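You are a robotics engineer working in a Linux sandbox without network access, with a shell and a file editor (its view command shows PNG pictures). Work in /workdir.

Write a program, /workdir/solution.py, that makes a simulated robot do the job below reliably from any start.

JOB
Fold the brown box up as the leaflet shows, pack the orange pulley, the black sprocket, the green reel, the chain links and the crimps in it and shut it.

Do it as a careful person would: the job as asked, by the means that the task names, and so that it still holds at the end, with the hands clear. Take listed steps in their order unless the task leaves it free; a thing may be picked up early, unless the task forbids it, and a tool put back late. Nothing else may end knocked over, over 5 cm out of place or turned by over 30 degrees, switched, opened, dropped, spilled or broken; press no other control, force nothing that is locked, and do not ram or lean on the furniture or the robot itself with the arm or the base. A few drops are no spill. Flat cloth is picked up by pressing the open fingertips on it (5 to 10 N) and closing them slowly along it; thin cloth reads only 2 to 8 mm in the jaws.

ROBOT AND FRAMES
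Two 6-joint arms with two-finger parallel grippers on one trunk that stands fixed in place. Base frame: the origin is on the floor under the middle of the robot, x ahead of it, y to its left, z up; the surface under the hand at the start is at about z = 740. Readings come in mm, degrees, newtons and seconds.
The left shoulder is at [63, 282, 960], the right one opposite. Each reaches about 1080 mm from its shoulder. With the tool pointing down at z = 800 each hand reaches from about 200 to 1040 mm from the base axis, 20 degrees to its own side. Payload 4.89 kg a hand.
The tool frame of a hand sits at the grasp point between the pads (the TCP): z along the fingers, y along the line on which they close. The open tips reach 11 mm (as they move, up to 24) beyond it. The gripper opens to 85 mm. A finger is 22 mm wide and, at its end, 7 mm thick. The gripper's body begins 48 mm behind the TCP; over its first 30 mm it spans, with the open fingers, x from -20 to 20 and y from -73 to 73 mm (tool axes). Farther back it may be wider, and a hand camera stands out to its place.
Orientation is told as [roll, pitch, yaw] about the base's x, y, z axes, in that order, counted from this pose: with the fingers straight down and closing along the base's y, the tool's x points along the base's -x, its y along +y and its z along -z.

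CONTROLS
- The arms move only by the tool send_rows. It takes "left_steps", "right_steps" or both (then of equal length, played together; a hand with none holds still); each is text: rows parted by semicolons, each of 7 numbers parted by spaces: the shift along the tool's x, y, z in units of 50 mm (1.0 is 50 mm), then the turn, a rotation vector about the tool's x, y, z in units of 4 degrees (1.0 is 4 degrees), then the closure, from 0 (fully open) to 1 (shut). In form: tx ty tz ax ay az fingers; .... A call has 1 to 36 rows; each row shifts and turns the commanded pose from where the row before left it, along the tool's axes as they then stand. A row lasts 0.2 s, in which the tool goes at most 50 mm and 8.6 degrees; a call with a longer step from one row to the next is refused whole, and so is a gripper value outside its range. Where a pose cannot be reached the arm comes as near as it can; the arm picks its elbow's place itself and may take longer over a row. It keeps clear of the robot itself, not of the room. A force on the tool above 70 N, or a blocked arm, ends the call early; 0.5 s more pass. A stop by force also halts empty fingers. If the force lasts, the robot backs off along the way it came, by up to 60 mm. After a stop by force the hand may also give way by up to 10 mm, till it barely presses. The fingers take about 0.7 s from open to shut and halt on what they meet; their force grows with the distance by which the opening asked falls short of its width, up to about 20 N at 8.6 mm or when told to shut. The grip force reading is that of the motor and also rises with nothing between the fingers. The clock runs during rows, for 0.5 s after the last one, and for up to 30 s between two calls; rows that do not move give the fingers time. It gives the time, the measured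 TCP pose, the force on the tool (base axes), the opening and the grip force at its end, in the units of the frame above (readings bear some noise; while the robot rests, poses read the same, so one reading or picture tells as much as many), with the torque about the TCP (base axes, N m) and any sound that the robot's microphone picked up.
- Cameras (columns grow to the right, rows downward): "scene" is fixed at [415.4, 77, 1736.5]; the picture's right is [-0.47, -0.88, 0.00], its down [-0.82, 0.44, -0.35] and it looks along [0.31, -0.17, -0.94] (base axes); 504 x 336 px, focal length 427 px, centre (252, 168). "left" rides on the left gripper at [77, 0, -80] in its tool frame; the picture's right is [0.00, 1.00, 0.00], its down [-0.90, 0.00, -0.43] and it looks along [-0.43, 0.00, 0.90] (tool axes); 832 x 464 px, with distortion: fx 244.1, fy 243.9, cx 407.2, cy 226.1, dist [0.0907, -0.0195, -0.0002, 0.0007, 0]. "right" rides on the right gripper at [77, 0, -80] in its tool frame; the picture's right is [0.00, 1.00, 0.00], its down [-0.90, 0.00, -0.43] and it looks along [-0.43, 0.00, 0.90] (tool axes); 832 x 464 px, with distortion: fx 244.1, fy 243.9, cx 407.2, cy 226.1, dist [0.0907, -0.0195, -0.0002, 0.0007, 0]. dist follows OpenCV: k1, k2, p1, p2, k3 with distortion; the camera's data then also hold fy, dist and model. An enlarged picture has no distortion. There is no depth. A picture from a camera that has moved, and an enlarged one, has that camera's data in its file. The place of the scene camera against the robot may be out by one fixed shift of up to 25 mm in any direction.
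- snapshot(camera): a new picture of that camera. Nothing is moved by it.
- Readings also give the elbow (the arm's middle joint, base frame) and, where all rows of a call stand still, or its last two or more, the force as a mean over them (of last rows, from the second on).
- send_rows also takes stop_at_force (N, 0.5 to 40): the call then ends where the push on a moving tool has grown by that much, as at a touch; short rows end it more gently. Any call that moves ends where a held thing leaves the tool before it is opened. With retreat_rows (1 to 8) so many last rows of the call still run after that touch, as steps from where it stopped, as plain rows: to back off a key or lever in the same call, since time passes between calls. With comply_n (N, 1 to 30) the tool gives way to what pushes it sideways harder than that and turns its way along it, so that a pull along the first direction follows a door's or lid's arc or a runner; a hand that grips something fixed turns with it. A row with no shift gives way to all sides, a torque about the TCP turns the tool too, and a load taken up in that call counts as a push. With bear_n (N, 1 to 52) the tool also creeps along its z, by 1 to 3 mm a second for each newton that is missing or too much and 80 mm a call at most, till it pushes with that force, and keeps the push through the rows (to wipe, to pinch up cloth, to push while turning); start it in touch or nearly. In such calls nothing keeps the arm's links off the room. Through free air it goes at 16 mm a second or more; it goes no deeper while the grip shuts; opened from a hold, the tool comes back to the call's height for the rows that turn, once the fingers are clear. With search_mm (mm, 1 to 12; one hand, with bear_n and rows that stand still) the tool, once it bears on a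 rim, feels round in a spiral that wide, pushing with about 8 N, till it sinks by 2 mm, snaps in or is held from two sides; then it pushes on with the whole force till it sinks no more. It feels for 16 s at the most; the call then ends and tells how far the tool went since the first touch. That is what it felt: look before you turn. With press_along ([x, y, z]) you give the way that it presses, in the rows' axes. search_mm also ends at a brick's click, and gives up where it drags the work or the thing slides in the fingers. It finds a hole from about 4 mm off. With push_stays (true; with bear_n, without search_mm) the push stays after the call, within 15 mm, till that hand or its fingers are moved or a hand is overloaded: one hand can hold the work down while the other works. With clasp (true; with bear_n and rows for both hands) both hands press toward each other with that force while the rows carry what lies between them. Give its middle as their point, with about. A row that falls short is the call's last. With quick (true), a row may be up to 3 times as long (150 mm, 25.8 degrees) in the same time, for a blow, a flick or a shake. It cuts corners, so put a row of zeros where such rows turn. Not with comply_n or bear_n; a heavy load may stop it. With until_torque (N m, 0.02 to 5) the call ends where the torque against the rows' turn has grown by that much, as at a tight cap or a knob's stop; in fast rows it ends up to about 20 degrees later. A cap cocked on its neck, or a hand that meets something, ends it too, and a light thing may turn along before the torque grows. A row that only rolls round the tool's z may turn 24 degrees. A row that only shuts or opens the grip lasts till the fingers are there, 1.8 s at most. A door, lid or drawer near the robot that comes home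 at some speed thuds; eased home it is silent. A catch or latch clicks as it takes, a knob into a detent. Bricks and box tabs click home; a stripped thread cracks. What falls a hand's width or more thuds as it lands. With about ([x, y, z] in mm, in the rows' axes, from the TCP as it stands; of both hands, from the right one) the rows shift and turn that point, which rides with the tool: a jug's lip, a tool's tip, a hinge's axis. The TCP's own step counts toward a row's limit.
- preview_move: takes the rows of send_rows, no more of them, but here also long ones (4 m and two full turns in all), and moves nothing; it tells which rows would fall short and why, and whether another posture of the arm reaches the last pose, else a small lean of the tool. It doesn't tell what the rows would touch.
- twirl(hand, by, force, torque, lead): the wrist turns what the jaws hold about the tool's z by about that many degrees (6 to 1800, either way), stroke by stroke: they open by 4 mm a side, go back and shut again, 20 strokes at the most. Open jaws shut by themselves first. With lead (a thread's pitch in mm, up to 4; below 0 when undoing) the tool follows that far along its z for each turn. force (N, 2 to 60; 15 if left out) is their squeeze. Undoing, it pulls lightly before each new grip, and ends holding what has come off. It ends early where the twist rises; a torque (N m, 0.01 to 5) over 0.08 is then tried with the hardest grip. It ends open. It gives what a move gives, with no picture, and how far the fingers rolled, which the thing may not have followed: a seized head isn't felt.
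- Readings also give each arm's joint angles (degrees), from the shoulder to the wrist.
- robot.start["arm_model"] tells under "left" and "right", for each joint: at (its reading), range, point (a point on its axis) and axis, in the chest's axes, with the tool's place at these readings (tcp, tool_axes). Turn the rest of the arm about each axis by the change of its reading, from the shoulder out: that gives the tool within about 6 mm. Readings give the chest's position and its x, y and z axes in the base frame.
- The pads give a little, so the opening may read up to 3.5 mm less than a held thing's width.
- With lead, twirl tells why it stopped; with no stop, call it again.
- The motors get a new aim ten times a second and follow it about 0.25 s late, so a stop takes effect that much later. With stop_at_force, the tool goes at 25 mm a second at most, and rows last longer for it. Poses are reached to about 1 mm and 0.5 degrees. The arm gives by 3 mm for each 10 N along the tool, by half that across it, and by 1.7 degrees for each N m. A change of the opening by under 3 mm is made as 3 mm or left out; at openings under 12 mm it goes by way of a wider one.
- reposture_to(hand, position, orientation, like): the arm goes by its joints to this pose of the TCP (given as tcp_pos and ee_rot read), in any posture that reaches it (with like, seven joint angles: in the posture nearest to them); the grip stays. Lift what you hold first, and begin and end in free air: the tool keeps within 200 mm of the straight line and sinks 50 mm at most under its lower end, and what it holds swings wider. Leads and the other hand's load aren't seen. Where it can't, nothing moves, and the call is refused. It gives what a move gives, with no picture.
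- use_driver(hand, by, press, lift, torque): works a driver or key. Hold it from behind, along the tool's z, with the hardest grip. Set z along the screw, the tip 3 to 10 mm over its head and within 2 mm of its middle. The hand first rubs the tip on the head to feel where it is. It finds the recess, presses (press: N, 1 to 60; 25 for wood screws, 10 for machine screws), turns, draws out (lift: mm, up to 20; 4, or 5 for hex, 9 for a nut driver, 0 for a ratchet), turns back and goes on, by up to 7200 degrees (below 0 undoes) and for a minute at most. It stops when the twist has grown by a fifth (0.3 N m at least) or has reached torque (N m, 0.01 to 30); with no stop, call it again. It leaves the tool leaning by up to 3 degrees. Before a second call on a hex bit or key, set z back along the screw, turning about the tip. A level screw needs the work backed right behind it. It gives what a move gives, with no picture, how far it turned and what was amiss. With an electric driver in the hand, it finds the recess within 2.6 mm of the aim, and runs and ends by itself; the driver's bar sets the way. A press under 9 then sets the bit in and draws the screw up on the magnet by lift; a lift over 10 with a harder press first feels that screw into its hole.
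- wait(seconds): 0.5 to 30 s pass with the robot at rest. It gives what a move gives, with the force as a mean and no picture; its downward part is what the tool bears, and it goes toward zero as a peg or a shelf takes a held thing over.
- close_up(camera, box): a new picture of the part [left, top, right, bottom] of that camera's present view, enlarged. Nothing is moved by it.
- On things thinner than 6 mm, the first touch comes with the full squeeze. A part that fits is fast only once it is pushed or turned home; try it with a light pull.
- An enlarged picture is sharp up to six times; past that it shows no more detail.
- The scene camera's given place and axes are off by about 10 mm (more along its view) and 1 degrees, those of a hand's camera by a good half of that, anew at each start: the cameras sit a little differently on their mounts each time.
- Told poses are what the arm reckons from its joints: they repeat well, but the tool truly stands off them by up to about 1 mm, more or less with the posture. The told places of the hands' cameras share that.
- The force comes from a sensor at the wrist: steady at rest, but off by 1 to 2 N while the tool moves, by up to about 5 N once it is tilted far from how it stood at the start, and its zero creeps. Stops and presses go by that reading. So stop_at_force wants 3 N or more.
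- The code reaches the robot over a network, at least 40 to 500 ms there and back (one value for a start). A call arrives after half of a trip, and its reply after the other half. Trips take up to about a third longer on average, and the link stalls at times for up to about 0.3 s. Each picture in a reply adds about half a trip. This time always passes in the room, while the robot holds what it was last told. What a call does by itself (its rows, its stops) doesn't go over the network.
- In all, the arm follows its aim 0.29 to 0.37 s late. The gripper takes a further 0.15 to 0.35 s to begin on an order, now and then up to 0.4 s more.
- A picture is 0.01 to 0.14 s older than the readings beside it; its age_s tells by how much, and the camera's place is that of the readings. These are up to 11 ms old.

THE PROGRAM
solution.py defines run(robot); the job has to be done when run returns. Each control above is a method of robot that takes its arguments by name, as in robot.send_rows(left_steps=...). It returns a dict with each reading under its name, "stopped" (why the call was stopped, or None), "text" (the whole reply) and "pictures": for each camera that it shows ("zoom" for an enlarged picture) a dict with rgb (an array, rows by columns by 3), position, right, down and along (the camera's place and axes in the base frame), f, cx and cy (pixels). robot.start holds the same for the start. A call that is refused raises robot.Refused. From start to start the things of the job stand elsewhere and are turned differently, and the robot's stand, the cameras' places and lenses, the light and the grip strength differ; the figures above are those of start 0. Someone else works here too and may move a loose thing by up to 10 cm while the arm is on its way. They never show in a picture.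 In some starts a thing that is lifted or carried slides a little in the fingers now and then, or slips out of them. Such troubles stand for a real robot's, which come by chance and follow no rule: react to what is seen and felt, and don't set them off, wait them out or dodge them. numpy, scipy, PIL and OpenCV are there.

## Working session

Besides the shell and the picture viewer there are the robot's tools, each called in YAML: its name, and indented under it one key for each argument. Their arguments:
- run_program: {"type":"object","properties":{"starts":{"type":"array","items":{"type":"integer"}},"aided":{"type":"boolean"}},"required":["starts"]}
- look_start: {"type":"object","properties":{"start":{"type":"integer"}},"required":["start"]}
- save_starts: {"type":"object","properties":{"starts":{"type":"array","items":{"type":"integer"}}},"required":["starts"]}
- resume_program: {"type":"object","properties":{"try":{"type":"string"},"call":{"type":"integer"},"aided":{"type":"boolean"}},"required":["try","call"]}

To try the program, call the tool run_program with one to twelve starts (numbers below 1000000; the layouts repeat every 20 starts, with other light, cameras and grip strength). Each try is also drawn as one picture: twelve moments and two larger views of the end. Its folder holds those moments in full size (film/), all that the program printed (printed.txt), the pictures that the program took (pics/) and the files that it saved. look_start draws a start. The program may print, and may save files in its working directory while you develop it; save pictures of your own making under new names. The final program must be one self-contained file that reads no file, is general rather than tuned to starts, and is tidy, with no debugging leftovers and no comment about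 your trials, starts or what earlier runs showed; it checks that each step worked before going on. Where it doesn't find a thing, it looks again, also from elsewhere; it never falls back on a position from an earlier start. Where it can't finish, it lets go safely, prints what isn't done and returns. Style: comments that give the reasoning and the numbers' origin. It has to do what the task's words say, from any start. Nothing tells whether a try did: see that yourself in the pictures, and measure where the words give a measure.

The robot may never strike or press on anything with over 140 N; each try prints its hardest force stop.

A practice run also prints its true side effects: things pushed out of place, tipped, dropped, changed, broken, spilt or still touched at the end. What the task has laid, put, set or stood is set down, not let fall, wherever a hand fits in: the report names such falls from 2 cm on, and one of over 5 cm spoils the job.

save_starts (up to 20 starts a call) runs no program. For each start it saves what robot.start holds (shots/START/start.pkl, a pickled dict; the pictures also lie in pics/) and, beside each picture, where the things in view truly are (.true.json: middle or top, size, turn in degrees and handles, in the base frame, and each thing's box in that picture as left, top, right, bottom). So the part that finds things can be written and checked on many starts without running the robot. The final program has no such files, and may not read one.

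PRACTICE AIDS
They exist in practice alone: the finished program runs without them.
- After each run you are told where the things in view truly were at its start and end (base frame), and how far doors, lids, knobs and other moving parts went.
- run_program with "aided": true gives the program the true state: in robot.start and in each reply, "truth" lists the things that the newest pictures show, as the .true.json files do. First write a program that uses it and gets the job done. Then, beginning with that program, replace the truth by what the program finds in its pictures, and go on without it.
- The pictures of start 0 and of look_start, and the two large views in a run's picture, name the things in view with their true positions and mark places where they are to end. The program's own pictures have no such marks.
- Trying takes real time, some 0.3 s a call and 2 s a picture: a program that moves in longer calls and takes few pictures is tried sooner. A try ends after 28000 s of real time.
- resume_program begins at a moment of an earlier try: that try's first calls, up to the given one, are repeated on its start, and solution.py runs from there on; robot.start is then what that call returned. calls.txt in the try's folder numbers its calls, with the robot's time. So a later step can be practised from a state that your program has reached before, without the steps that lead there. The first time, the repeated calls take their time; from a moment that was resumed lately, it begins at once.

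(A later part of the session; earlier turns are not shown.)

```bash
cd /workdir && cat src/d_hands.py src/c_x_parts.py
```

```text
# ---------------------------------------------------------------- moving the hands

class Pose:
    """Where the middle of the finger tips is to be, the tool's axes and the opening.

    What is left out stays as it was.
    """

    def __init__(self, tip=None, axes=None, width=None):
        self.tip = None if tip is None else np.array(tip, float)
        self.axes, self.width = axes, width

    def after(self, other):
        return Pose(*(old if new is None else new for new, old in zip(vars(self).values(), vars(other).values())))


class Hands:
    """Both arms. Poses and forces are given in `frame`, which follows the box."""

    def __init__(self, robot):
        self.robot = robot
        self.reading = robot.start
        self.frame = TABLE
        self.aim = {hand: self.tcp(hand) for hand in (LEFT, RIGHT)}
        self.width = {hand: min(85.0, self.opening(hand)) for hand in (LEFT, RIGHT)}
        self.zero = {hand: np.zeros(3) for hand in (LEFT, RIGHT)}
        self.clicks = 0

    def call(self, control, **arguments):
        self.reading = getattr(self.robot, control)(**arguments)
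        for heard in re.findall(r'heard:(.*)', self.reading['text']):
            self.clicks += heard.count('click')
        return self.reading

    def wait(self, seconds):
        self.call('wait', seconds=seconds)

    def tcp(self, hand):
        angles = self.reading[hand + '_ee_rot']
        return (np.array(self.reading[hand + '_tcp_pos'], float),
                Rotation.from_euler('xyz', angles, degrees=True).as_matrix() @ FINGERS_DOWN)

    def opening(self, hand):
        return float(self.reading[hand + '_width'])

    def as_pose(self, tcp, width):
        position, axes = tcp
        return Pose(self.frame.from_base(position + axes[:, 2] * tip_reach(width)), self.frame.axes.T @ axes, width)

    def pose(self, hand):
        return self.as_pose(self.tcp(hand), self.opening(hand))

    def aimed(self, hand):
        return self.as_pose(self.aim[hand], self.width[hand])

    def force(self, hand):
        """The push on the tool, counted from where it last stood free."""
        return (np.array(self.reading[hand + '_wrist_force'], float) - self.zero[hand]) @ self.frame.axes

    def as_row(self, pose):
        axes = self.frame.axes @ pose.axes
        return self.frame.to_base(pose.tip) - axes[:, 2] * tip_reach(pose.width), axes, pose.width

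    def steps(self, hand, path, step, swing):
        """The path cut into rows: places and axes of the TCP, with their openings."""
        rows, here = [], self.aimed(hand)
        for goal in path:
            goal = goal.after(here)
            twist = Rotation.from_matrix(here.axes.T @ goal.axes).as_rotvec()
            count = max(1.0, np.linalg.norm(goal.tip - here.tip) / step, np.degrees(np.linalg.norm(twist)) / swing)
            count = int(np.ceil(count - 1e-6))
            for part in np.arange(1, count + 1) / count:
                rows.append(self.as_row(Pose(here.tip + (goal.tip - here.tip) * part,
                                             here.axes @ Rotation.from_rotvec(twist * part).as_matrix(),
                                             here.width + (goal.width - here.width) * part)))
            here = goal
        return rows

    def as_text(self, hand, rows):
        """The rows as send_rows takes them. The hand's aim moves on to the last."""
        text = []
        for position, axes, width in rows:
            last_position, last_axes = self.aim[hand]
            twist = np.degrees(Rotation.from_matrix(last_axes.T @ axes).as_rotvec())
            numbers = [*(position - last_position) @ last_axes / 50, *twist / 4, np.clip(1 - width / 85, 0, 1)]
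            text.append(' '.join('%.5f' % number for number in numbers))
            self.aim[hand], self.width[hand] = (position, axes), width
        return ';'.join(text)

    def reaches(self, hand, *path):
        aim, width = self.aim[hand], self.width[hand]
        text = self.as_text(hand, [self.as_row(pose) for pose in path])
        self.aim[hand], self.width[hand] = aim, width
        return 'fall short' not in self.robot.preview_move(**{hand + '_steps': text})['text']

    def move(self, hand, *path, step=35.0, swing=8.0, carrying=False, **options):
        """Moves through the poses, at most `step` mm and `swing` degrees a row.

        Gives True if the move ended at a touch that was asked for, or at the loss of what is carried.
        """
        rows = self.steps(hand, path, step, swing)
        while rows:
            stopped = self.call('send_rows', **{hand + '_steps': self.as_text(hand, rows[:36])}, **options)['stopped']
            if not stopped:
                rows = rows[36:]
                continue
            row = re.search(r'row (\d+)', stopped)
            done = min(int(row.group(1)) if row else 36, len(rows))
            self.aim[hand], self.width[hand] = self.tcp(hand), rows[done - 1][2]
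            if 'left the tool' in stopped and not carrying:
                # Card that slides between the fingers is taken for a thing let slip.
                rows = rows[max(1, min(done, len(rows)) - 1):]
            elif 'left the tool' in stopped or 'stop_at_force' in options:
                return True
            else:
                raise Stuck('the %s hand was stopped (%s)' % (hand, stopped))
        return False

    def go(self, hand, *path, **options):
        """Moves through free air and comes to rest; takes the aim and the force's zero from there."""
        stopped = self.move(hand, *path, Pose(), Pose(), **options)
        self.aim[hand] = self.tcp(hand)
        self.zero[hand] = np.array(self.reading[hand + '_wrist_force'], float)
        return stopped

    def shift(self, hand, offset, width=None, **options):
        self.go(hand, Pose(self.aimed(hand).tip + offset, width=width), **options)

    def bear(self, hand, force):
        """Presses straight down from just above a surface, and keeps pressing while the other hand works."""
        down = self.aim[hand][1].T @ -UP
        for _ in range(3):
            self.move(hand, *[Pose()] * 14, bear_n=force, push_stays=True, press_along=[float(d) for d in down])
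            self.aim[hand] = self.tcp(hand)
            if self.force(hand)[2] > 0.7 * force:
                return
        raise Stuck('the %s hand found nothing to press on' % hand)

    def let_up(self, hand, height=15.0):
        """Ends a press. The arm gives by up to 27 mm under it, which has to be taken back first."""
        self.aim[hand] = self.tcp(hand)
        self.shift(hand, UP * (height + 25), step=10)

    def holding(self, hand):
        """True if something keeps the jaws from shutting as far as they were asked to."""
        return self.opening(hand) > self.width[hand] + 3

    def release(self, hand):
        self.width[hand] = self.opening(hand)
        self.move(hand, *[Pose(width=min(85, self.width[hand] + 10))] * 5)


# ---------------------------------------------------------------- the parts
# Sizes are in mm, measured with the hand cameras.

ANY_WAY, BY_SIDES = range(0, 180, 15), (0, 90)


def ring(radius, *heights):
    return [(*radius * heading(a)[:2], z) for z in heights for a in range(0, 360, 15)]


def block(length, width, height):
    corners = np.array(rectangle(-length / 2, length / 2, -width / 2, width / 2))
    return [(*point, z) for z in (0, height) for a, b in zip(corners, np.roll(corners, -1, axis=0))
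            for point in np.linspace(a, b, 8, endpoint=False)]


class Shape:
    """One way for a part to lie: points on its rims, and the azimuths along which jaws can hold it.

    The finger tips hold it at height `grip`. Of the points, those in `sure` always show its colour.
    An outline counts as this shape if it fits to within `tolerance`.
    """

    def __init__(self, points, ways, grip=5.0, sure=None, tolerance=2.2):
        self.points, self.sure = np.array(points), np.array(sure or points)
        self.ways, self.grip, self.tolerance = ways, grip, tolerance

    def width(self, way):
        return np.ptp(self.points[self.points[:, 2] > self.grip] @ heading(way))

    def tumbled(self, angle):
        """The same rolled about its x axis, as it may land after a slip."""
        points = self.points @ turn([1, 0, 0], angle).T
        points -= [0, (points[:, 1].min() + points[:, 1].max()) / 2, points[:, 2].min()]
        if angle == 180:
            return Shape(points, self.ways, self.grip)
        return Shape(points, [90 if angle == 90 else 0], 10.0, tolerance=1.5)


# Stands for a part that fits none of its shapes, as when it leans on something.
LUMP = Shape(ring(27, 0, 30), BY_SIDES + (45, 135), sure=ring(10, 12), tolerance=0.5)


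class Part:
    """A thing to pack, and its slot (u, v) in the box. `rolls` are its other ways to lie.

    `colour` tells for each pixel of a view how much it is like the part. Colours come out
    stronger or weaker with camera and light, so the outline is tried at several `levels`;
    a fair share of what lies within must reach `core`.
    """

    def __init__(self, shape, slot, colour, levels, core, rolls=(90,)):
        self.shapes = [shape, *map(shape.tumbled, rolls), LUMP]
        self.slot, self.colour, self.levels, self.core = slot, colour, levels, core

    def handicaps(self):
        """What at first speaks against each of its shapes, as mm of misfit."""
        return [0.0, *(0.2 if shape.ways is ANY_WAY else 0.7 for shape in self.shapes[1:-1]), np.inf]


# As a View's red and warm, the parts read: pulley 0.7 and 1.1, sprocket 0.17 and 0.05,
# reel -0.3 and -0.15, chain links 0.9 and 0.85, crimps -0.3 and -0.9. Glare makes them paler.
PARTS = {
    'orange pulley': Part(Shape(ring(22, 0, 16), ANY_WAY), (48, -24),
                          lambda view: view.red * (abs(view.warm - view.red - 0.5) < 0.32),
                          (0.3, 0.38, 0.45, 0.52, 0.59, 0.66), 0.55),
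    'black sprocket': Part(Shape(ring(21.5, 0, 3) + ring(11.7, 17), ANY_WAY, grip=8.0), (-49, -22),
                           lambda view: (0.5 - view.warm) * (view.red > 0.08) * (view.light < 150) * view.filled,
                           (0.2, 0.3, 0.38), 0.33, rolls=(123, 180)),
    'green reel': Part(Shape(ring(22, 0, 18), ANY_WAY, sure=ring(22, 18)), (-1, -37),
                       lambda view: (0.2 - view.red) * (view.warm > view.red - 0.1),
                       (0.12, 0.22, 0.3, 0.38), 0.32),
    'chain links': Part(Shape(block(50, 34, 18), BY_SIDES), (28, 31),
                        lambda view: view.red * (view.warm < 1.25 * view.red), (0.4, 0.55, 0.7), 0.65),
    'crimps': Part(Shape(block(46, 30, 18), BY_SIDES), (-30, 31),
                   lambda view: -view.warm * (view.warm < view.red - 0.2), (0.2, 0.35, 0.5), 0.45),
}


class Sighting:
    """A part where it lies: its shape, the middle of its foot (base frame) and its yaw."""

    def __init__(self, shape, foot, yaw):
        self.shape, self.foot, self.yaw = shape, np.array(foot, float), yaw

    def placed(self, points=None):
        return (self.shape.points if points is None else points) @ turn(UP, self.yaw).T + self.foot


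def fit_part(view, hull, shape, foot, yaw):
    """Lays a shape into a blob's convex hull; gives what is left amiss (mm) and the sighting.

    They are compared by how far each reaches in 24 directions of the picture. Blur takes
    about two pixels off a blob all round, which is fitted too.
    """
    directions = np.array([heading(a)[:2] for a in range(0, 360, 15)]).T
    seen = (hull @ directions).max(axis=0)
    scale = (foot - view.position) @ view.axes[2] / view.focal[0]

    def sighting(values):
        return Sighting(shape, (*values[:2], foot[2]), values[2] * (shape.ways is not ANY_WAY))

    def residuals(values):
        least, most = ((view.project(sighting(values).placed(points)) @ directions).max(axis=0)
                       for points in (shape.sure, shape.points))
        whole = seen + values[3]
        return np.append((np.clip(whole, least, most) - whole) * scale, values[3] - 2)

    result = least_squares(residuals, [*foot[:2], yaw, 2], loss='soft_l1', x_scale=[1, 1, 3, 1], max_nfev=15)
    return np.sqrt(np.mean(result.fun ** 2)), sighting(result.x)


def open_field(view, corners):
    """A mask of the picture, clear of its edges and of the hand whose finger tips have these inner corners."""
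    (left, row), (right, _) = view.project(corners).astype(int)
    field = np.zeros(view.red.shape, bool)
    field[2:row - 4, 2:-2] = field[2:row + 40, left + 3:right - 3] = True
    return field


def find_part(view, field, part, ground, handicaps):
    """The best sighting of a part that shows whole within a field of the view, or None.

    `ground` tells the height under a point, or None where the part is not sought;
    `handicaps` tell what speaks against each of its shapes.
    """
    colour, fits = part.colour(view), []
    for level in part.levels:
        mask = cv2.medianBlur((colour > level).astype(np.uint8), 3)
        for contour in cv2.findContours(mask, cv2.RETR_EXTERNAL, cv2.CHAIN_APPROX_NONE)[0]:
            hull = cv2.convexHull(contour)
            solid = cv2.contourArea(contour) >= max(100, 0.6 * cv2.contourArea(hull))
            if not solid or not view.lookup(field, contour).all():
                continue
            hull = hull[:, 0].astype(float)
            rim = view.on_plane(hull, TABLE_Z + 15)
            foot = (rim.min(axis=0) + rim.max(axis=0)) / 2
            inside = cv2.drawContours(np.zeros_like(mask), [contour], 0, 1, cv2.FILLED) > 0
            if (not 25 < np.ptp(rim, axis=0).max() < 110 or np.percentile(colour[inside], 85) < part.core
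                    or not ground(foot)):
                continue
            foot[2] = ground(foot)
            for shape, handicap in zip(part.shapes, handicaps):
                for yaw in (0,) if shape.ways is ANY_WAY or shape is LUMP else range(0, 360, 60):
                    error, sighting = fit_part(view, hull, shape, foot, yaw)
                    if error < shape.tolerance and np.isfinite(handicap):
                        fits.append((error + handicap, sighting))
    return min(fits, key=lambda fit: fit[0], default=(None, None))[1]


# ---------------------------------------------------------------- room for the hand

def room_for_hand(tips, axes, width, obstacles):
    """For each place of the finger tips, how near the hand comes to any of these points.

    The hand's half sizes, along and across the closing line, are tabled by height over the tips:
    fingers, knuckles, linkage and body. The camera is a ball beside it.
    """
    x, y, z = np.moveaxis((obstacles - tips[:, None]) @ axes, -1, 0)
    finger = width / 2
    along = finger + np.interp(-z, (5, 6, 38, 46, 100), (FINGER_THICKNESS, KNUCKLE, KNUCKLE, 31, 73 - finger))
    across = np.interp(-z, (36, 40, 95, 110), (FINGER_WIDTH / 2, 20, 20, 54))
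    hand = np.linalg.norm(np.maximum([abs(x) - across, abs(y) - along, z], 0), axis=0)
    camera = np.linalg.norm([x - 81, y, z + 92 + tip_reach(width)], axis=0) - 34
    return np.minimum(hand, camera).min(axis=1)


def margin(points):
    """How far an outline keeps within the part of the base that the lid's wings and flap leave free."""
    u, v = points[..., 0], points[..., 1]
    return np.minimum(75.5 - abs(u), 63 - abs(v + 1.5)).min(axis=-1)


def gap(outlines, other):
    """The clear distance between convex outlines and another one; below zero where they overlap."""
    directions = np.array([heading(a) for a in range(0, 360, 15)]).T
    return ((other @ directions).min(axis=0) - (outlines @ directions).max(axis=-2)).max(axis=-1)


def cramp(room):
    """What tight room is worth in mm of detour: 5 mm cover the errors of camera and arm."""
    return np.where(room > 0.5, 12 * np.maximum(0, 5 - room), np.inf)


def leaning(spin, lean=15):
    """Tool axes that close level, with the hand leant toward its camera for more reach."""
    return tool(spin, lean, spin + 180)


def angle_between(pose, other):
    return np.degrees(Rotation.from_matrix(pose.axes.T @ other.axes).magnitude())


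SPARE_OPENING = 14.0            # over a part's width, on the way down round it
CARRY_Z = RIDGE_Z + 22          # of the finger tips: what they hold then passes 10 mm over the walls


def aloft(pose):
    return Pose([*pose.tip[:2], CARRY_Z], pose.axes, pose.width)
```

```bash
cd /workdir && wc -l runs/080_start217/calls.txt && tail -110 runs/080_start217/calls.txt | cut -c1-170; ls runs/080_start217/pics | tail -60 | tr '\n' ' '
```

```text
384 runs/080_start217/calls.txt
275 699.6 s send_rows
276 701.8 s send_rows
277 703.6 s send_rows
278 703.7 s snapshot
279 707.4 s send_rows
280 707.5 s snapshot
281 708.9 s preview_move
282 710.9 s send_rows
283 711.0 s snapshot
284 711.8 s preview_move
285 713.2 s send_rows
286 716.4 s send_rows
287 718.5 s send_rows
288 720.2 s send_rows
289 724.7 s send_rows
290 725.9 s send_rows
291 726.0 s snapshot
292 727.7 s send_rows
293 730.9 s send_rows
294 733.3 s send_rows
295 735.1 s send_rows
296 737.3 s send_rows
297 739.3 s send_rows
298 739.4 s snapshot
299 743.3 s send_rows
300 743.4 s snapshot
301 745.4 s preview_move
302 749.0 s send_rows
303 749.1 s snapshot
304 750.7 s preview_move
305 752.1 s send_rows
306 755.3 s send_rows
307 757.3 s send_rows
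308 759.1 s send_rows
309 762.5 s send_rows
310 763.6 s send_rows
311 763.8 s snapshot
312 765.5 s send_rows
313 768.7 s send_rows
314 771.2 s send_rows
315 773.0 s send_rows
316 775.2 s send_rows
317 778.8 s send_rows
318 778.9 s snapshot
319 782.8 s send_rows
320 782.9 s snapshot
321 784.5 s preview_move
322 788.1 s send_rows
323 788.3 s snapshot
324 789.7 s preview_move
325 791.1 s send_rows
326 794.3 s send_rows
327 796.3 s send_rows
328 798.1 s send_rows
329 802.0 s send_rows
330 804.2 s send_rows
331 805.6 s send_rows
332 807.8 s send_rows
333 808.0 s snapshot
334 812.6 s send_rows
335 812.7 s snapshot
336 817.5 s send_rows
337 817.6 s snapshot
338 821.6 s send_rows
339 821.7 s snapshot
340 826.8 s send_rows
341 826.9 s snapshot
342 831.5 s send_rows
343 831.6 s snapshot
344 836.8 s send_rows
345 836.9 s snapshot
346 840.4 s send_rows
347 840.5 s snapshot
348 845.6 s send_rows
349 845.7 s snapshot
350 850.2 s send_rows
351 850.3 s snapshot
352 855.3 s send_rows
353 855.4 s snapshot
354 859.7 s send_rows
355 859.8 s snapshot
356 863.3 s send_rows
357 863.4 s snapshot
358 868.3 s send_rows
359 868.4 s snapshot
360 873.3 s send_rows
361 873.4 s snapshot
362 878.4 s send_rows
363 878.5 s snapshot
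364 882.4 s send_rows
365 882.5 s snapshot
366 886.7 s send_rows
367 886.8 s snapshot
368 891.6 s send_rows
369 891.7 s snapshot
370 896.5 s send_rows
371 896.7 s snapshot
372 900.9 s send_rows
373 901.0 s snapshot
374 902.1 s preview_move
375 904.9 s send_rows
376 905.0 s snapshot
377 911.7 s send_rows
378 911.8 s snapshot
379 916.2 s send_rows
380 916.3 s snapshot
381 921.1 s send_rows
382 921.2 s snapshot
383 925.5 s send_rows
384 927.3 s send_rows
352_left.json 352_left.png 360_left.json 360_left.png 367_left.json 367_left.png 369_left.json 369_left.png 372_left.json 372_left.png 383_left.json 383_left.png 385_left.json 385_left.png 387_left.json 387_left.png 389_left.json 389_left.png 391_left.json 391_left.png 394_left.json 394_left.png 396_left.json 396_left.png 398_left.json 398_left.png 400_left.json 400_left.png 402_left.json 402_left.png 404_left.json 404_left.png 406_left.json 406_left.png 408_left.json 408_left.png 410_left.json 410_left.png 412_left.json 412_left.png 415_left.json 415_left.png 417_left.json 417_left.png 419_left.json 419_left.png 421_left.json 421_left.png 423_left.json 423_left.png 425_left.json 425_left.png 428_left.json 428_left.png 430_left.json 430_left.png 432_left.json 432_left.png 434_left.json 434_left.png 
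```

```bash
cd /workdir && python3 -c "
from PIL import Image, ImageDraw
import glob
fs=sorted(glob.glob('runs/080_start217/pics/*_left.png'))[-26:]
W,H=416,232
sheet=Image.new('RGB',(W*4,H*7))
for i,f in enumerate(fs):
    im=Image.open(f).convert('RGB').resize((W,H))
    ImageDraw.Draw(im).text((4,4),f.split('/')[-1],fill=(255,255,0))
    sheet.paste(im,((i%4)*W,(i//4)*H))
sheet.save('pics/s217.png')
"; cat src/a_geometry.py | sed -n 1,94p
```

```text
"""Folds a mailer box from its flat blank, packs five parts into it and shuts it.

The box is modelled as rigid panels on hinges. Fitting that model's outline to the hand cameras'
pictures tells where the box stands and at what angle each crease has come to rest; all moves are
planned in the box's own frame. One hand pins the card to the table while the other folds, in the
leaflet's order: sides, ears, front wall (rolled over the ears till its tabs click), the lid's wings
and flap, back wall. The left hand then packs the parts, and the right one tucks the lid in.

Lengths are in mm, angles in degrees and forces in newtons.
"""
import re
from contextlib import suppress

import cv2
import numpy as np
from scipy.optimize import least_squares
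from scipy.spatial.transform import Rotation

LEFT, RIGHT = 'left', 'right'
TABLE_Z = 740.0                 # given with the task; felt for where a millimetre matters
UP = np.array([0.0, 0.0, 1.0])


class Stuck(Exception):
    """A step did not work, and trying it again did not help."""


# ---------------------------------------------------------------- geometry

def sind(angle):
    return np.sin(np.radians(angle))


def cosd(angle):
    return np.cos(np.radians(angle))


def heading(azimuth):
    return np.array([cosd(azimuth), sind(azimuth), 0.0])


def turn(axis, angle):
    """Rotation matrix: `angle` degrees about the unit vector `axis`."""
    return Rotation.from_rotvec(np.radians(angle) * np.asarray(axis, float)).as_matrix()


def wrap(angle, period=360.0):
    return (angle + period / 2) % period - period / 2


FINGERS_DOWN = np.diag([-1.0, 1.0, -1.0])       # the tool's axes at roll = pitch = yaw = 0


def tool(spin=0.0, lean=0.0, toward=0.0):
    """Tool axes: fingers down, spun about the vertical, the body then leant toward an azimuth.

    Spin 0 closes along y with the camera on the -x side; spin 90 closes along x.
    """
    return turn(heading(toward + 90), lean) @ turn(UP, spin) @ FINGERS_DOWN


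def tip_reach(width):
    """How far the finger tips stand beyond the TCP: 11 mm open, 24 mm shut.

    The fingers swing on 57.5 mm links, which stand 37 mm outward when open.
    """
    return np.sqrt(57.5 ** 2 - (37 - (85.4 - width) / 2) ** 2) - 33


FINGER_WIDTH, FINGER_THICKNESS = 22.0, 7.5
KNUCKLE = 13.0                  # from pad face to the finger's back, from 6 mm above the tip on


def corner_drop(axes, width=0.0):
    """Height of the middle of the finger tips over their lowest corner."""
    return FINGER_WIDTH / 2 * abs(axes[2, 0]) + (width / 2 + FINGER_THICKNESS) * abs(axes[2, 1])


class Frame:
    """A frame that lies on the table, at (x, y) and turned by yaw."""

    def __init__(self, x=0.0, y=0.0, yaw=0.0):
        self.pose = np.array([x, y, yaw], float)
        self.origin = np.array([x, y, TABLE_Z])
        self.axes = turn(UP, yaw)

    def to_base(self, points):
        return np.asarray(points, float) @ self.axes.T + self.origin

    def from_base(self, points):
        return (np.asarray(points, float) - self.origin) @ self.axes


TABLE = Frame()
```

View /workdir/pics/s217.png

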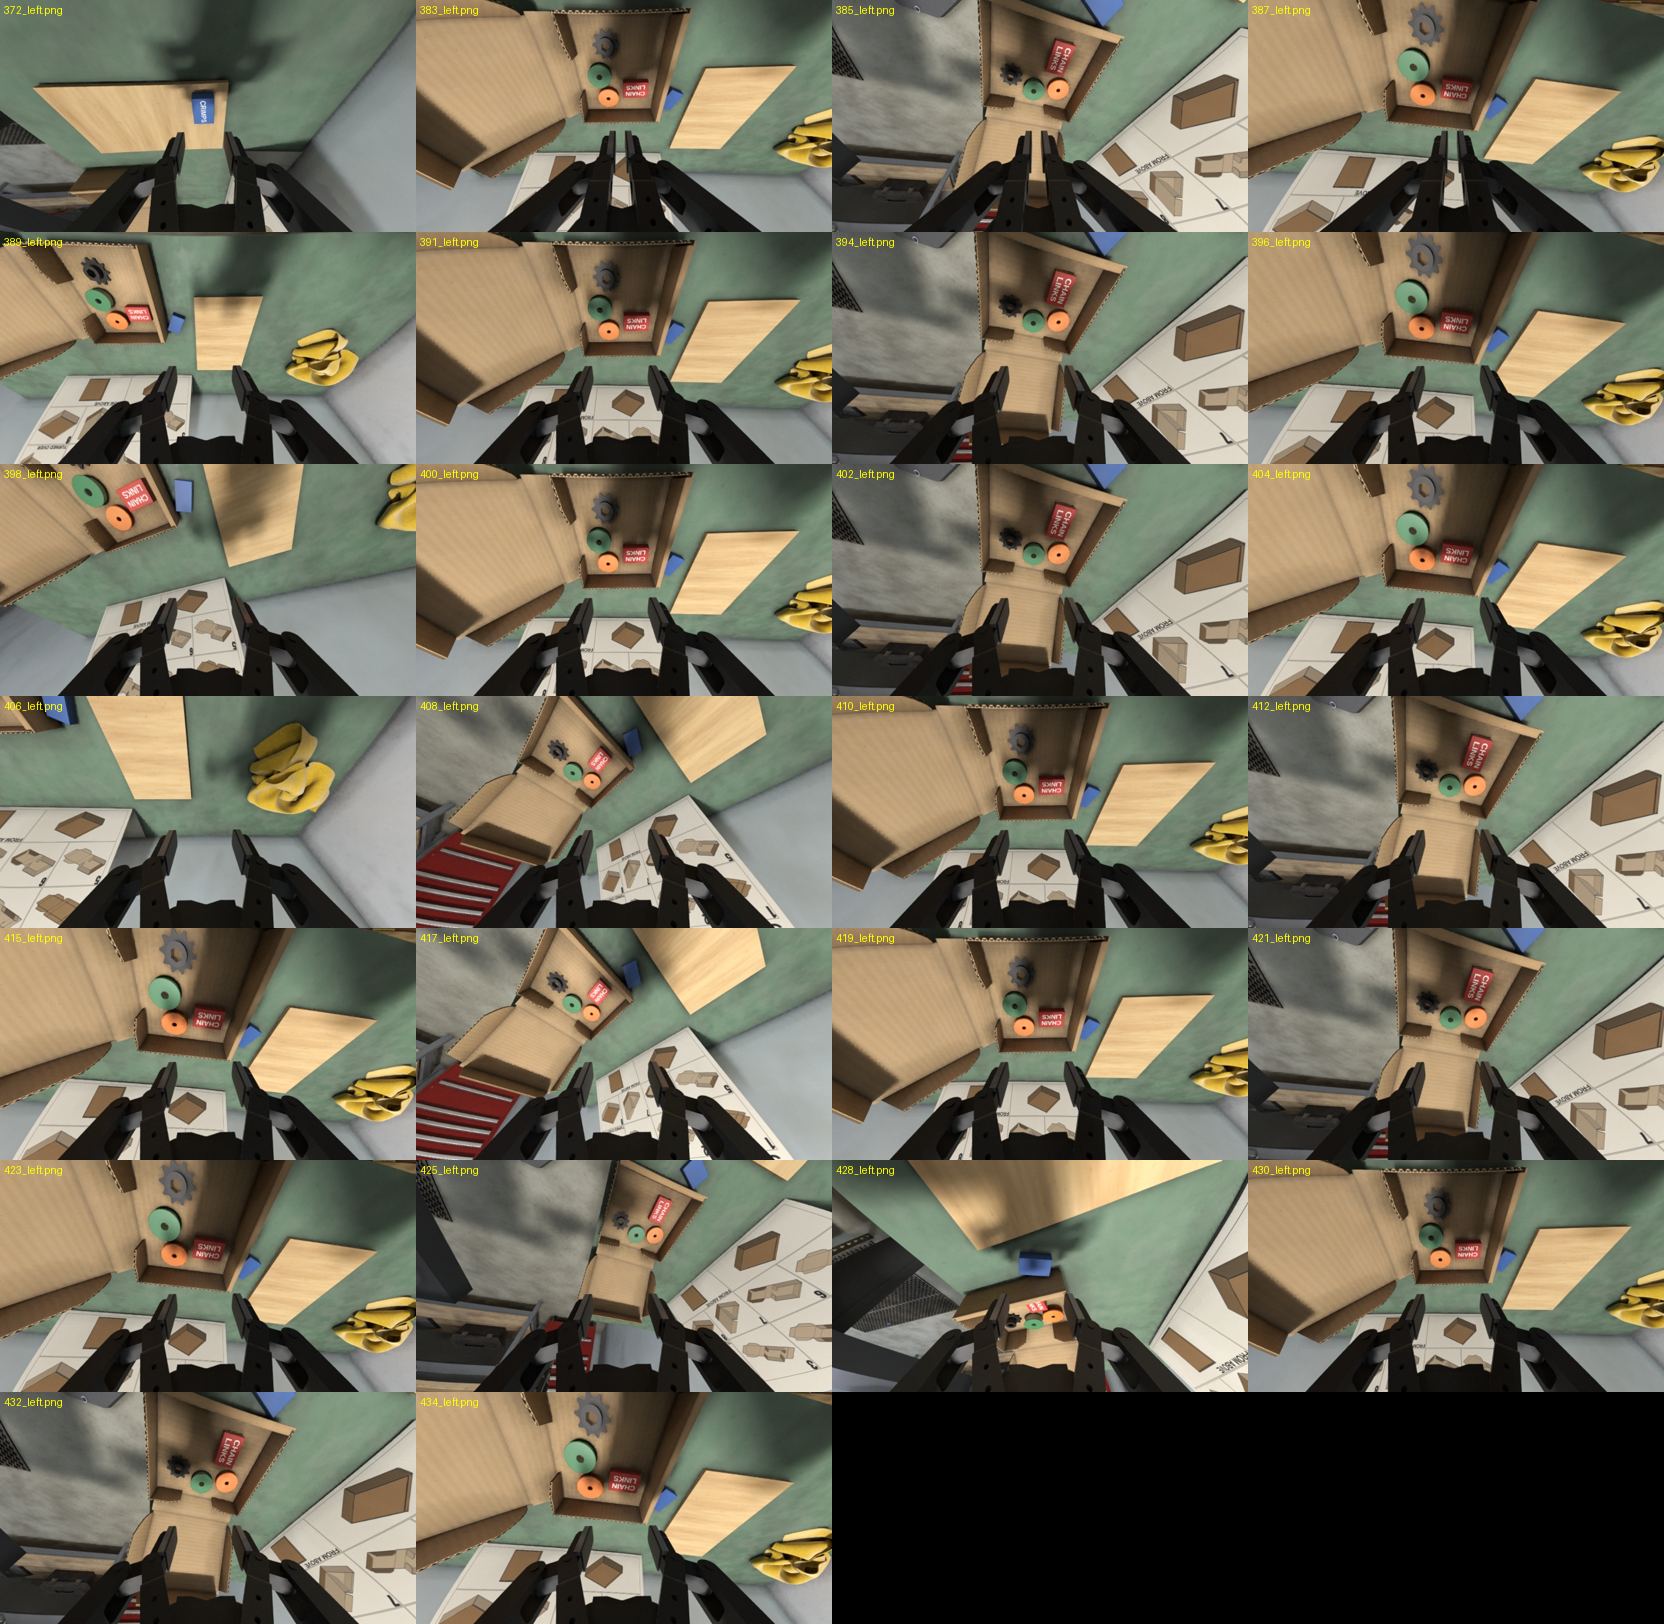

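```bash
cd /workdir && cat dev/build.py dev/dbg.py dev/t14.py; ls dev; grep -n "class Board" -A28 src/c_vision.py; sed -n 1,60p src/b_blank.py
```

```text
"""build.py [final] | [from=RUN:first[:last],...] [last=step] [extra=file]"""
import sys,glob
a=dict(x.split('=') if '=' in x else (x,1) for x in sys.argv[1:])
s=''.join(open(f).read() for f in sorted(glob.glob('/workdir/src/*.py')))
if 'final' not in a:
    res={0.0:(0,None,None,a.get('last'))}
    for f in a['from'].split(',') if 'from' in a else ():
        r,first,*last=f.split(':'); d=glob.glob('/workdir/runs/%s'%r) or glob.glob('/workdir/runs/%s*'%r); assert len(d)==1,d
        call,state=open('%s/state_%s.txt'%(d[0],first)).read().split('\n',1)
        if int(d[0].split('/')[-1][:3])<65: call=[l.split()[0] for l in open(d[0]+'/calls.txt') if 'preview' not in l and l[0].isdigit()][int(call)-1]
        print('resume',d[0].split('/')[-1],'call',call)
        t=[float(l.split()[1]) for l in open(d[0]+'/calls.txt') if l.split()[0]==call][0]
        res[t]=(int(call),state,first,last[0] if last else a.get('last'))
    if 'extra' in a: s+='\n'+open(a['extra']).read()
    s+='\nRESUME=%r\n'%res+open('/workdir/dev/dbg.py').read()
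open(a.get('out','/workdir/solution.py'),'w').write(s); compile(s,'s','exec')


# ======================= DEBUG (dev only)
import pickle as _pk, time as _time, traceback as _tb
np.set_printoptions(precision=1,suppress=True,linewidth=250)
TN={'front wall':'front wall','wall top':'ridge','inner wall':'inner wall','back wall':'back wall','lid':'lid','lid flap':'flap'}
for _a,_b in (('left','far'),('right','near')):
    for _c,_d in (('side','side'),('front ear','front ear'),('back ear','back ear'),('lid wing','wing')): TN[_a+' '+_c]=_b+' '+_d
def _ab(n): return ''.join(w[0] for w in n.split()) if ' ' in n else n
def true_pose(truths):
    T={t['name']:t for t in truths}; ang={TN[k[10:]]:t['now'] for k,t in T.items() if 'now' in t and k[10:] in TN}
    M={'':(0,0),' left side':(89,0),' right side':(-89,0),' back wall':(0,-81.5),' front wall':(0,81.5)}
    if abs(ang.get('back wall',9))<1: M[' lid']=(0,-130.3)
    if abs(ang.get('back wall',9))<1 and abs(ang.get('lid',9))<1: M.update({' lid flap':(0,-283)})
    A=[];B=[]
    for k,m in M.items():
        t=T.get('brown box'+k)
        if t: A.append(m); B.append(t.get('pivot',t['centre'])[:2])
    if len(A)<2: return None,ang
    A=np.array(A,float);B=np.array(B); a=A-A.mean(0); c=B-B.mean(0)
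    yaw=np.degrees(np.arctan2((a[:,0]*c[:,1]-a[:,1]*c[:,0]).sum(),(a*c).sum()))
    o=B.mean(0)-turn(UP,yaw)[:2,:2]@A.mean(0); return np.r_[o,yaw],ang
class Proxy:
    def __init__(s,r): s.r=r; s.start=r.start; s.Refused=r.Refused; s.n=CALL0; s.t=0; s.truth=r.start.get('truth',[]); s.log=[]; s.trace=open('trace.txt','w'); s.job=None; s.tp0=0; s.seen={}; s.seen2={}
    def __getattr__(s,k):
        f=getattr(s.r,k)
        def g(**kw):
            if k=='preview_move': s.n+=1; return f(**kw)
            r=f(**kw); s.n+=1; s.t=r.get('time',s.t)
            where=' '.join('%s:%d'%(f.name,f.lineno) for f in _tb.extract_stack() if 'solution' in f.filename and f.name not in('g','run','call','_run','w','move','go','shift','wait'))
            if k in('snapshot','close_up'): s.truth=r.get('truth',[]); s.pic=r['pictures']
            else:
                h=None if 'left_steps' in kw and 'right_steps' in kw else 'left' if 'left_steps' in kw else 'right' if 'right_steps' in kw else None
                H=s.job.hands; old=H.reading; H.reading=r
                txt=' '.join('%s tip %s aim %s F %s w %.1f g %.0f'%(x[0],H.pose(x).tip,H.aimed(x).tip,H.force(x),H.opening(x),r[x+'_grasp_force']) for x in([h] if h else (LEFT,RIGHT))); H.reading=old
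                ex=[l[:90] for l in r['text'].split('\n') if l and not l.startswith(('time','left_','right_','chest','left joints','right joints','stops so','truth'))]
                tp,ta=true_pose(r.get('truth',[]))
                if tp is not None and (abs(tp-getattr(s,'tp0',0))>(1.5,1.5,.7)).any(): s.tp0=tp; txt+=' BOX%s'%tp
                ch={n:a for n,a in ta.items() if abs(s.seen2.get(n,0)-a)>=1.5}; s.seen2.update(ch)
                s.trace.write('%d t%.0f %s | %s %s %s\n'%(s.n,s.t,' '.join(where.split()[-2:]),txt,' '.join('%s=%.0f'%(_ab(n),a) for n,a in ch.items()),[e[:60] for e in ex] or '')); s.trace.flush()
                for l in ex:
                    if 'as much as was asked' not in l and 'changed by as' not in l: print('   >',s.n,where.split()[-2:],l)
            return r
        return g
def _state(job):
    d=dict(vars(job)); d.pop('robot'); h=d.pop('hands'); d['_h']={k:v for k,v in vars(h).items() if k not in('robot','reading')}
    def enc(v):
        if isinstance(v,Frame): return 'Frame(*%r)'%[float(x) for x in v.pose]
        if isinstance(v,Board): return 'Board(%s)'%enc(v.frame)
        if isinstance(v,np.ndarray): return 'np.array(%r)'%v.tolist()
        if isinstance(v,dict): return '{'+','.join('%r:%s'%(k,enc(x)) for k,x in v.items())+'}'
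        if isinstance(v,tuple): return '('+''.join(enc(x)+',' for x in v)+')'
        if isinstance(v,list): return '['+''.join(enc(x)+',' for x in v)+']'
        if isinstance(v,np.generic): return repr(v.item())
        if hasattr(v,'__dict__'): return '_mk(%s,%s)'%(type(v).__name__,enc(vars(v)))
        return repr(v)
    return enc(d)
def _mk(c,d): o=c.__new__(c); o.__dict__.update(d); return o
def report(job,tag):
    P=job.robot; tp,ta=true_pose(P.truth)
    ch={n:a for n,a in ta.items() if abs(P.seen.get(n,0)-a)>=1.5 or abs(job.angles.get(n,0)-a)>6}; P.seen.update(ch)
    print('  %d %s'%(P.n,tag),job.hands.frame.pose,'' if tp is None else 'err %s'%(job.hands.frame.pose-tp),' '.join('%s %.0f/%.0f'%(_ab(n),job.angles.get(n,0),a) for n,a in ch.items()) if ta else ' '.join('%s %.0f'%(_ab(n),job.angles[n]) for n in job.doubts))
_locate=Job.locate
def locate(self,hand,*a,**k):
    P=self.robot; pre=dict(frame=self.hands.frame.pose.copy(),angles=dict(self.angles),doubts=dict(self.doubts),mounts=dict(self.mounts))
    fit=_locate(self,hand,*a,**k)
    report(self,'%s %s%s'%(hand[0],fit.tallies[0],'' if fit.sound() else ' UNSOUND %s'%fit.sigma[:3]))
    P.log.append(dict(n=P.n,hand=hand,pic=P.pic[hand],truth=P.truth,**pre)); return fit
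Job.locate=locate
_see=Job.see_parts
def see_parts(self,view,inside=False):
    P=self.robot; seen=_see(self,view,inside); T={t['name']:t for t in P.truth}; out=[]
    for n in PARTS:
        if n in seen:
            s=self.sightings[n]; t=T.get(n); f=self.hands.frame.from_base(s.foot)
            out.append('%s%s(%.0f,%.0f,%.0f)%s'%(n.split()[-1][:4],(' LUMP' if s.shape is LUMP else ('',' TIPPED',' FLIPPED')[PARTS[n].shapes.index(s.shape)]) if s.shape in PARTS[n].shapes else '?',*f,'' if not t else ' e%.1f'%np.linalg.norm(s.foot[:2]-t['centre'][:2])+(' y%.0f'%wrap(s.yaw-t['yaw'],180) if s.shape.ways is not ANY_WAY else '')))
    print('    %d'%P.n,'in' if inside else 'out',*out)
    if not P.log or P.log[-1]['n']!=P.n: P.log.append(dict(n=P.n,hand=LEFT,pic=P.pic[LEFT],truth=P.truth,mounts=dict(self.mounts),frame=self.hands.frame.pose.copy(),angles=dict(self.angles),doubts={}))
    return seen
Job.see_parts=see_parts
_steps=Job.steps
def steps(self):
    P=self.robot; P.job=self; out=[]; todo=_steps(self); names=[s.__name__ for s in todo]
    if STATE:
        d=eval(STATE,globals(),{'inf':np.inf}); d.pop('handicaps',0); vars(self.hands).update(d.pop('_h')); vars(self).update(d)
    todo=todo[names.index(FIRST or names[0]):names.index(LAST or names[-1])+1]
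    for s in todo:
        def w(s=s):
            open('state_%s.txt'%s.__name__,'w').write('%d\n%s'%(P.n,_state(self)))
            print('== %s call %d t %.0f'%(s.__name__,P.n,P.t)); s()
        w.__name__=s.__name__; out.append(w)
    nxt=names.index(todo[-1].__name__)+1
    if nxt<len(names):
        def end(): open('state_%s.txt'%names[nxt],'w').write('%d\n%s'%(P.n,_state(self))); print('== next %s call %d'%(names[nxt],P.n))
        out.append(end)
    return out
Job.steps=steps
_run=run
def run(robot):
    global CALL0,STATE,FIRST,LAST
    CALL0,STATE,FIRST,LAST=RESUME[min(RESUME,key=lambda t:abs(t-robot.start.get('time',0)))]
    P=Proxy(robot); t0=_time.process_time()
    try: _run(P)
    except Exception: print(_tb.format_exc()[-1500:])
    if P.truth:
        P.snapshot(camera='scene'); report(P.job,'end')
    print('calls',P.n,'t',P.t,'cpu %.0f'%(_time.process_time()-t0)); _pk.dump(P.log,open('log.pkl','wb')); print(' '*1500)
"""replay the survey from a run's saved pictures"""
import sys,glob,json,numpy as np,cv2
from PIL import Image
s=''.join(open(f).read() for f in sorted(glob.glob('/workdir/src/*.py')))
exec(s)
def load(run):
    out=[]
    for f in sorted(glob.glob('/workdir/runs/%s/pics/*.json'%run)):
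        n=f.split('/')[-1][:-5]
        if n.startswith('000') or 'true' in n: continue
        d=json.load(open(f)); d['rgb']=np.array(Image.open(f[:-5]+'.png').convert('RGB'))
        out.append((n,n.split('_')[1],d))
    return out
if __name__=='__main__':
  for run in sys.argv[1:]:
    P=load(run)
    views=[View(h,d,np.zeros(6)) for n,h,d in P[:9]]
    x,y=640,-230
    fit=Fit([views[0]],search_box(views[0],Frame(x+60,y+60,0),{},220,45),{},{},{RIGHT:np.zeros(6)})
    print(run,'first',fit.agrees(),fit.frame.pose.round(1),fit.tallies)
    fit=Fit(views,fit.frame,{},{},{LEFT:np.zeros(6),RIGHT:np.zeros(6)})
    print(' all',fit.sound(),fit.frame.pose.round(1),fit.tallies,fit.sigma[:3].round(2))
    e,b=map_table(views,fit.frame)
    print(' edge',e,b and b.frame.pose.round(1))
base.py
build.py
chk.py
dbg.py
dry.py
exp.py
exp018.py
exp050.py
exp051.py
fake.py
kin.py
last.sh
mk.sh
model.py
mont.py
pr.sh
prim.py
search.py
show.py
stats.npy
t1.py
t10.py
t11.py
t12.py
t13.py
t14.py
t15.py
t16.py
t17.py
t18.py
t19.py
t2.py
t20.py
t21.py
t22.py
t23.py
t24.py
t3.py
t4.py
t5.py
t6.py
t7.py
t8.py
t9.py
tr.sh
vis.py
vt.py
248:class Board:
249-    """The board that the parts lie on."""
250-
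251-    SIZE, HEIGHT = np.array([250.0, 150.0]), 10.0
252-
253-    def __init__(self, frame):
254-        self.frame = frame
255-        length, width = self.SIZE / 2
256-        self.corners = frame.to_base([(u, v, self.HEIGHT) for u, v in rectangle(-length, length, -width, width)])
257-        self.near_y = self.corners[:, 1].min()
258-
259-    def carries(self, point):
260-        return bool((abs(self.frame.from_base(point)[:2]) < self.SIZE / 2).all())
261-
262-
263-def map_table(views, frame):
264-    """From views of the flat blank: the x of the table's front edge, and the board."""
265-    cell = 2.0
266-    x, y = np.mgrid[300:1100:cell, -600:500:cell]
267-
268-    def votes(z, evidence):
269-        points = np.stack([x, y, np.full_like(x, z)], -1)
270-        total = np.zeros(x.shape)
271-        for view in views:
272-            ahead = (points - view.position) @ view.axes[2] > 50
273-            total += view.lookup(evidence(view), view.project(points)) * ahead
274-        return total
275-
276-    # The table begins where, coming from the robot, most of the floor is behind and green ahead.


# ---------------------------------------------------------------- the blank
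# The box's frame has its origin under the middle of the base, v toward the front wall and u
# across. Sizes are in mm, measured on the flat blank with the hand cameras. The card is 3 mm
# thick and hinges in its middle plane.

CARD = 3.0
SIDE_U, WALL_V, EAR_V = 89.0, 81.5, 78.5        # creases of the sides, end walls and ears
WING_U, LID_V, FLAP_V = 85.0, -130.3, -283.0    # creases of the wings, the lid and its flap
RIDGE_V, INNER_V, INNER_END = 130.4, 136.5, 182.4
SIDE_HEIGHT, WING_HEIGHT, FLAP_HEIGHT = 48.0, 39.3, 39.0
RIDGE_Z = 52.0                                  # top of the rolled front wall
SIDES = {'near': -1, 'far': 1}                  # sign of u


def rectangle(u0, u1, v0, v1):
    return [(u0, v0), (u1, v0), (u1, v1), (u0, v1)]


def symmetric(half):
    return half + [(-u, v) for u, v in reversed(half)]


class Panel:
    """A flat piece of the blank: its outline, and the crease that ties it to its parent."""

    def __init__(self, outline, parent=None, crease=(0, 0), outward=(0, 1)):
        self.outline = np.array(outline, float)
        self.parent = parent
        self.crease = np.array([crease[0], crease[1], CARD / 2])
        self.axis = np.array([outward[1], -outward[0], 0.0])
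        # Points every 5 mm along the edges, clear of the corners, and the edges' directions.
        points, tangents = [], []
        for a, b in zip(self.outline, np.roll(self.outline, -1, axis=0)):
            length = np.linalg.norm(b - a)
            count = int((length - 2) // 5)
            for offset in (np.arange(count) - (count - 1) / 2) * 5:
                points.append((a + b) / 2 + (b - a) * offset / length)
                tangents.append((b - a) / length)
        self.edge = np.c_[points, np.full(len(points), CARD / 2)]
        self.tangent = np.c_[tangents, np.zeros(len(points))]


def make_panels():
    """The blank's panels, each after its parent."""
    panels = {
        'base': Panel(rectangle(-SIDE_U, SIDE_U, -WALL_V, WALL_V)),
        'front wall': Panel(rectangle(-90.5, 90.5, WALL_V, RIDGE_V), 'base', (0, WALL_V)),
        'ridge': Panel(rectangle(-86, 86, RIDGE_V, INNER_V), 'front wall', (0, RIDGE_V)),
        'inner wall': Panel(symmetric([(86, INNER_V), (83, INNER_END), (66, INNER_END), (64, 185.4),
                                       (33, 185.4), (31, INNER_END)]), 'ridge', (0, INNER_V)),
        'back wall': Panel(rectangle(-SIDE_U, SIDE_U, LID_V, -WALL_V), 'base', (0, -WALL_V), (0, -1)),
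        'lid': Panel(rectangle(-WING_U, WING_U, FLAP_V, LID_V), 'back wall', (0, LID_V), (0, -1)),
        'flap': Panel(symmetric([(80, FLAP_V), (68, FLAP_V - FLAP_HEIGHT)]), 'lid', (0, FLAP_V), (0, -1)),
    }
    for name, s in SIDES.items():
        def mirrored(outline):
            return [(s * u, v) for u, v in outline]
        panels[name + ' side'] = Panel(
```

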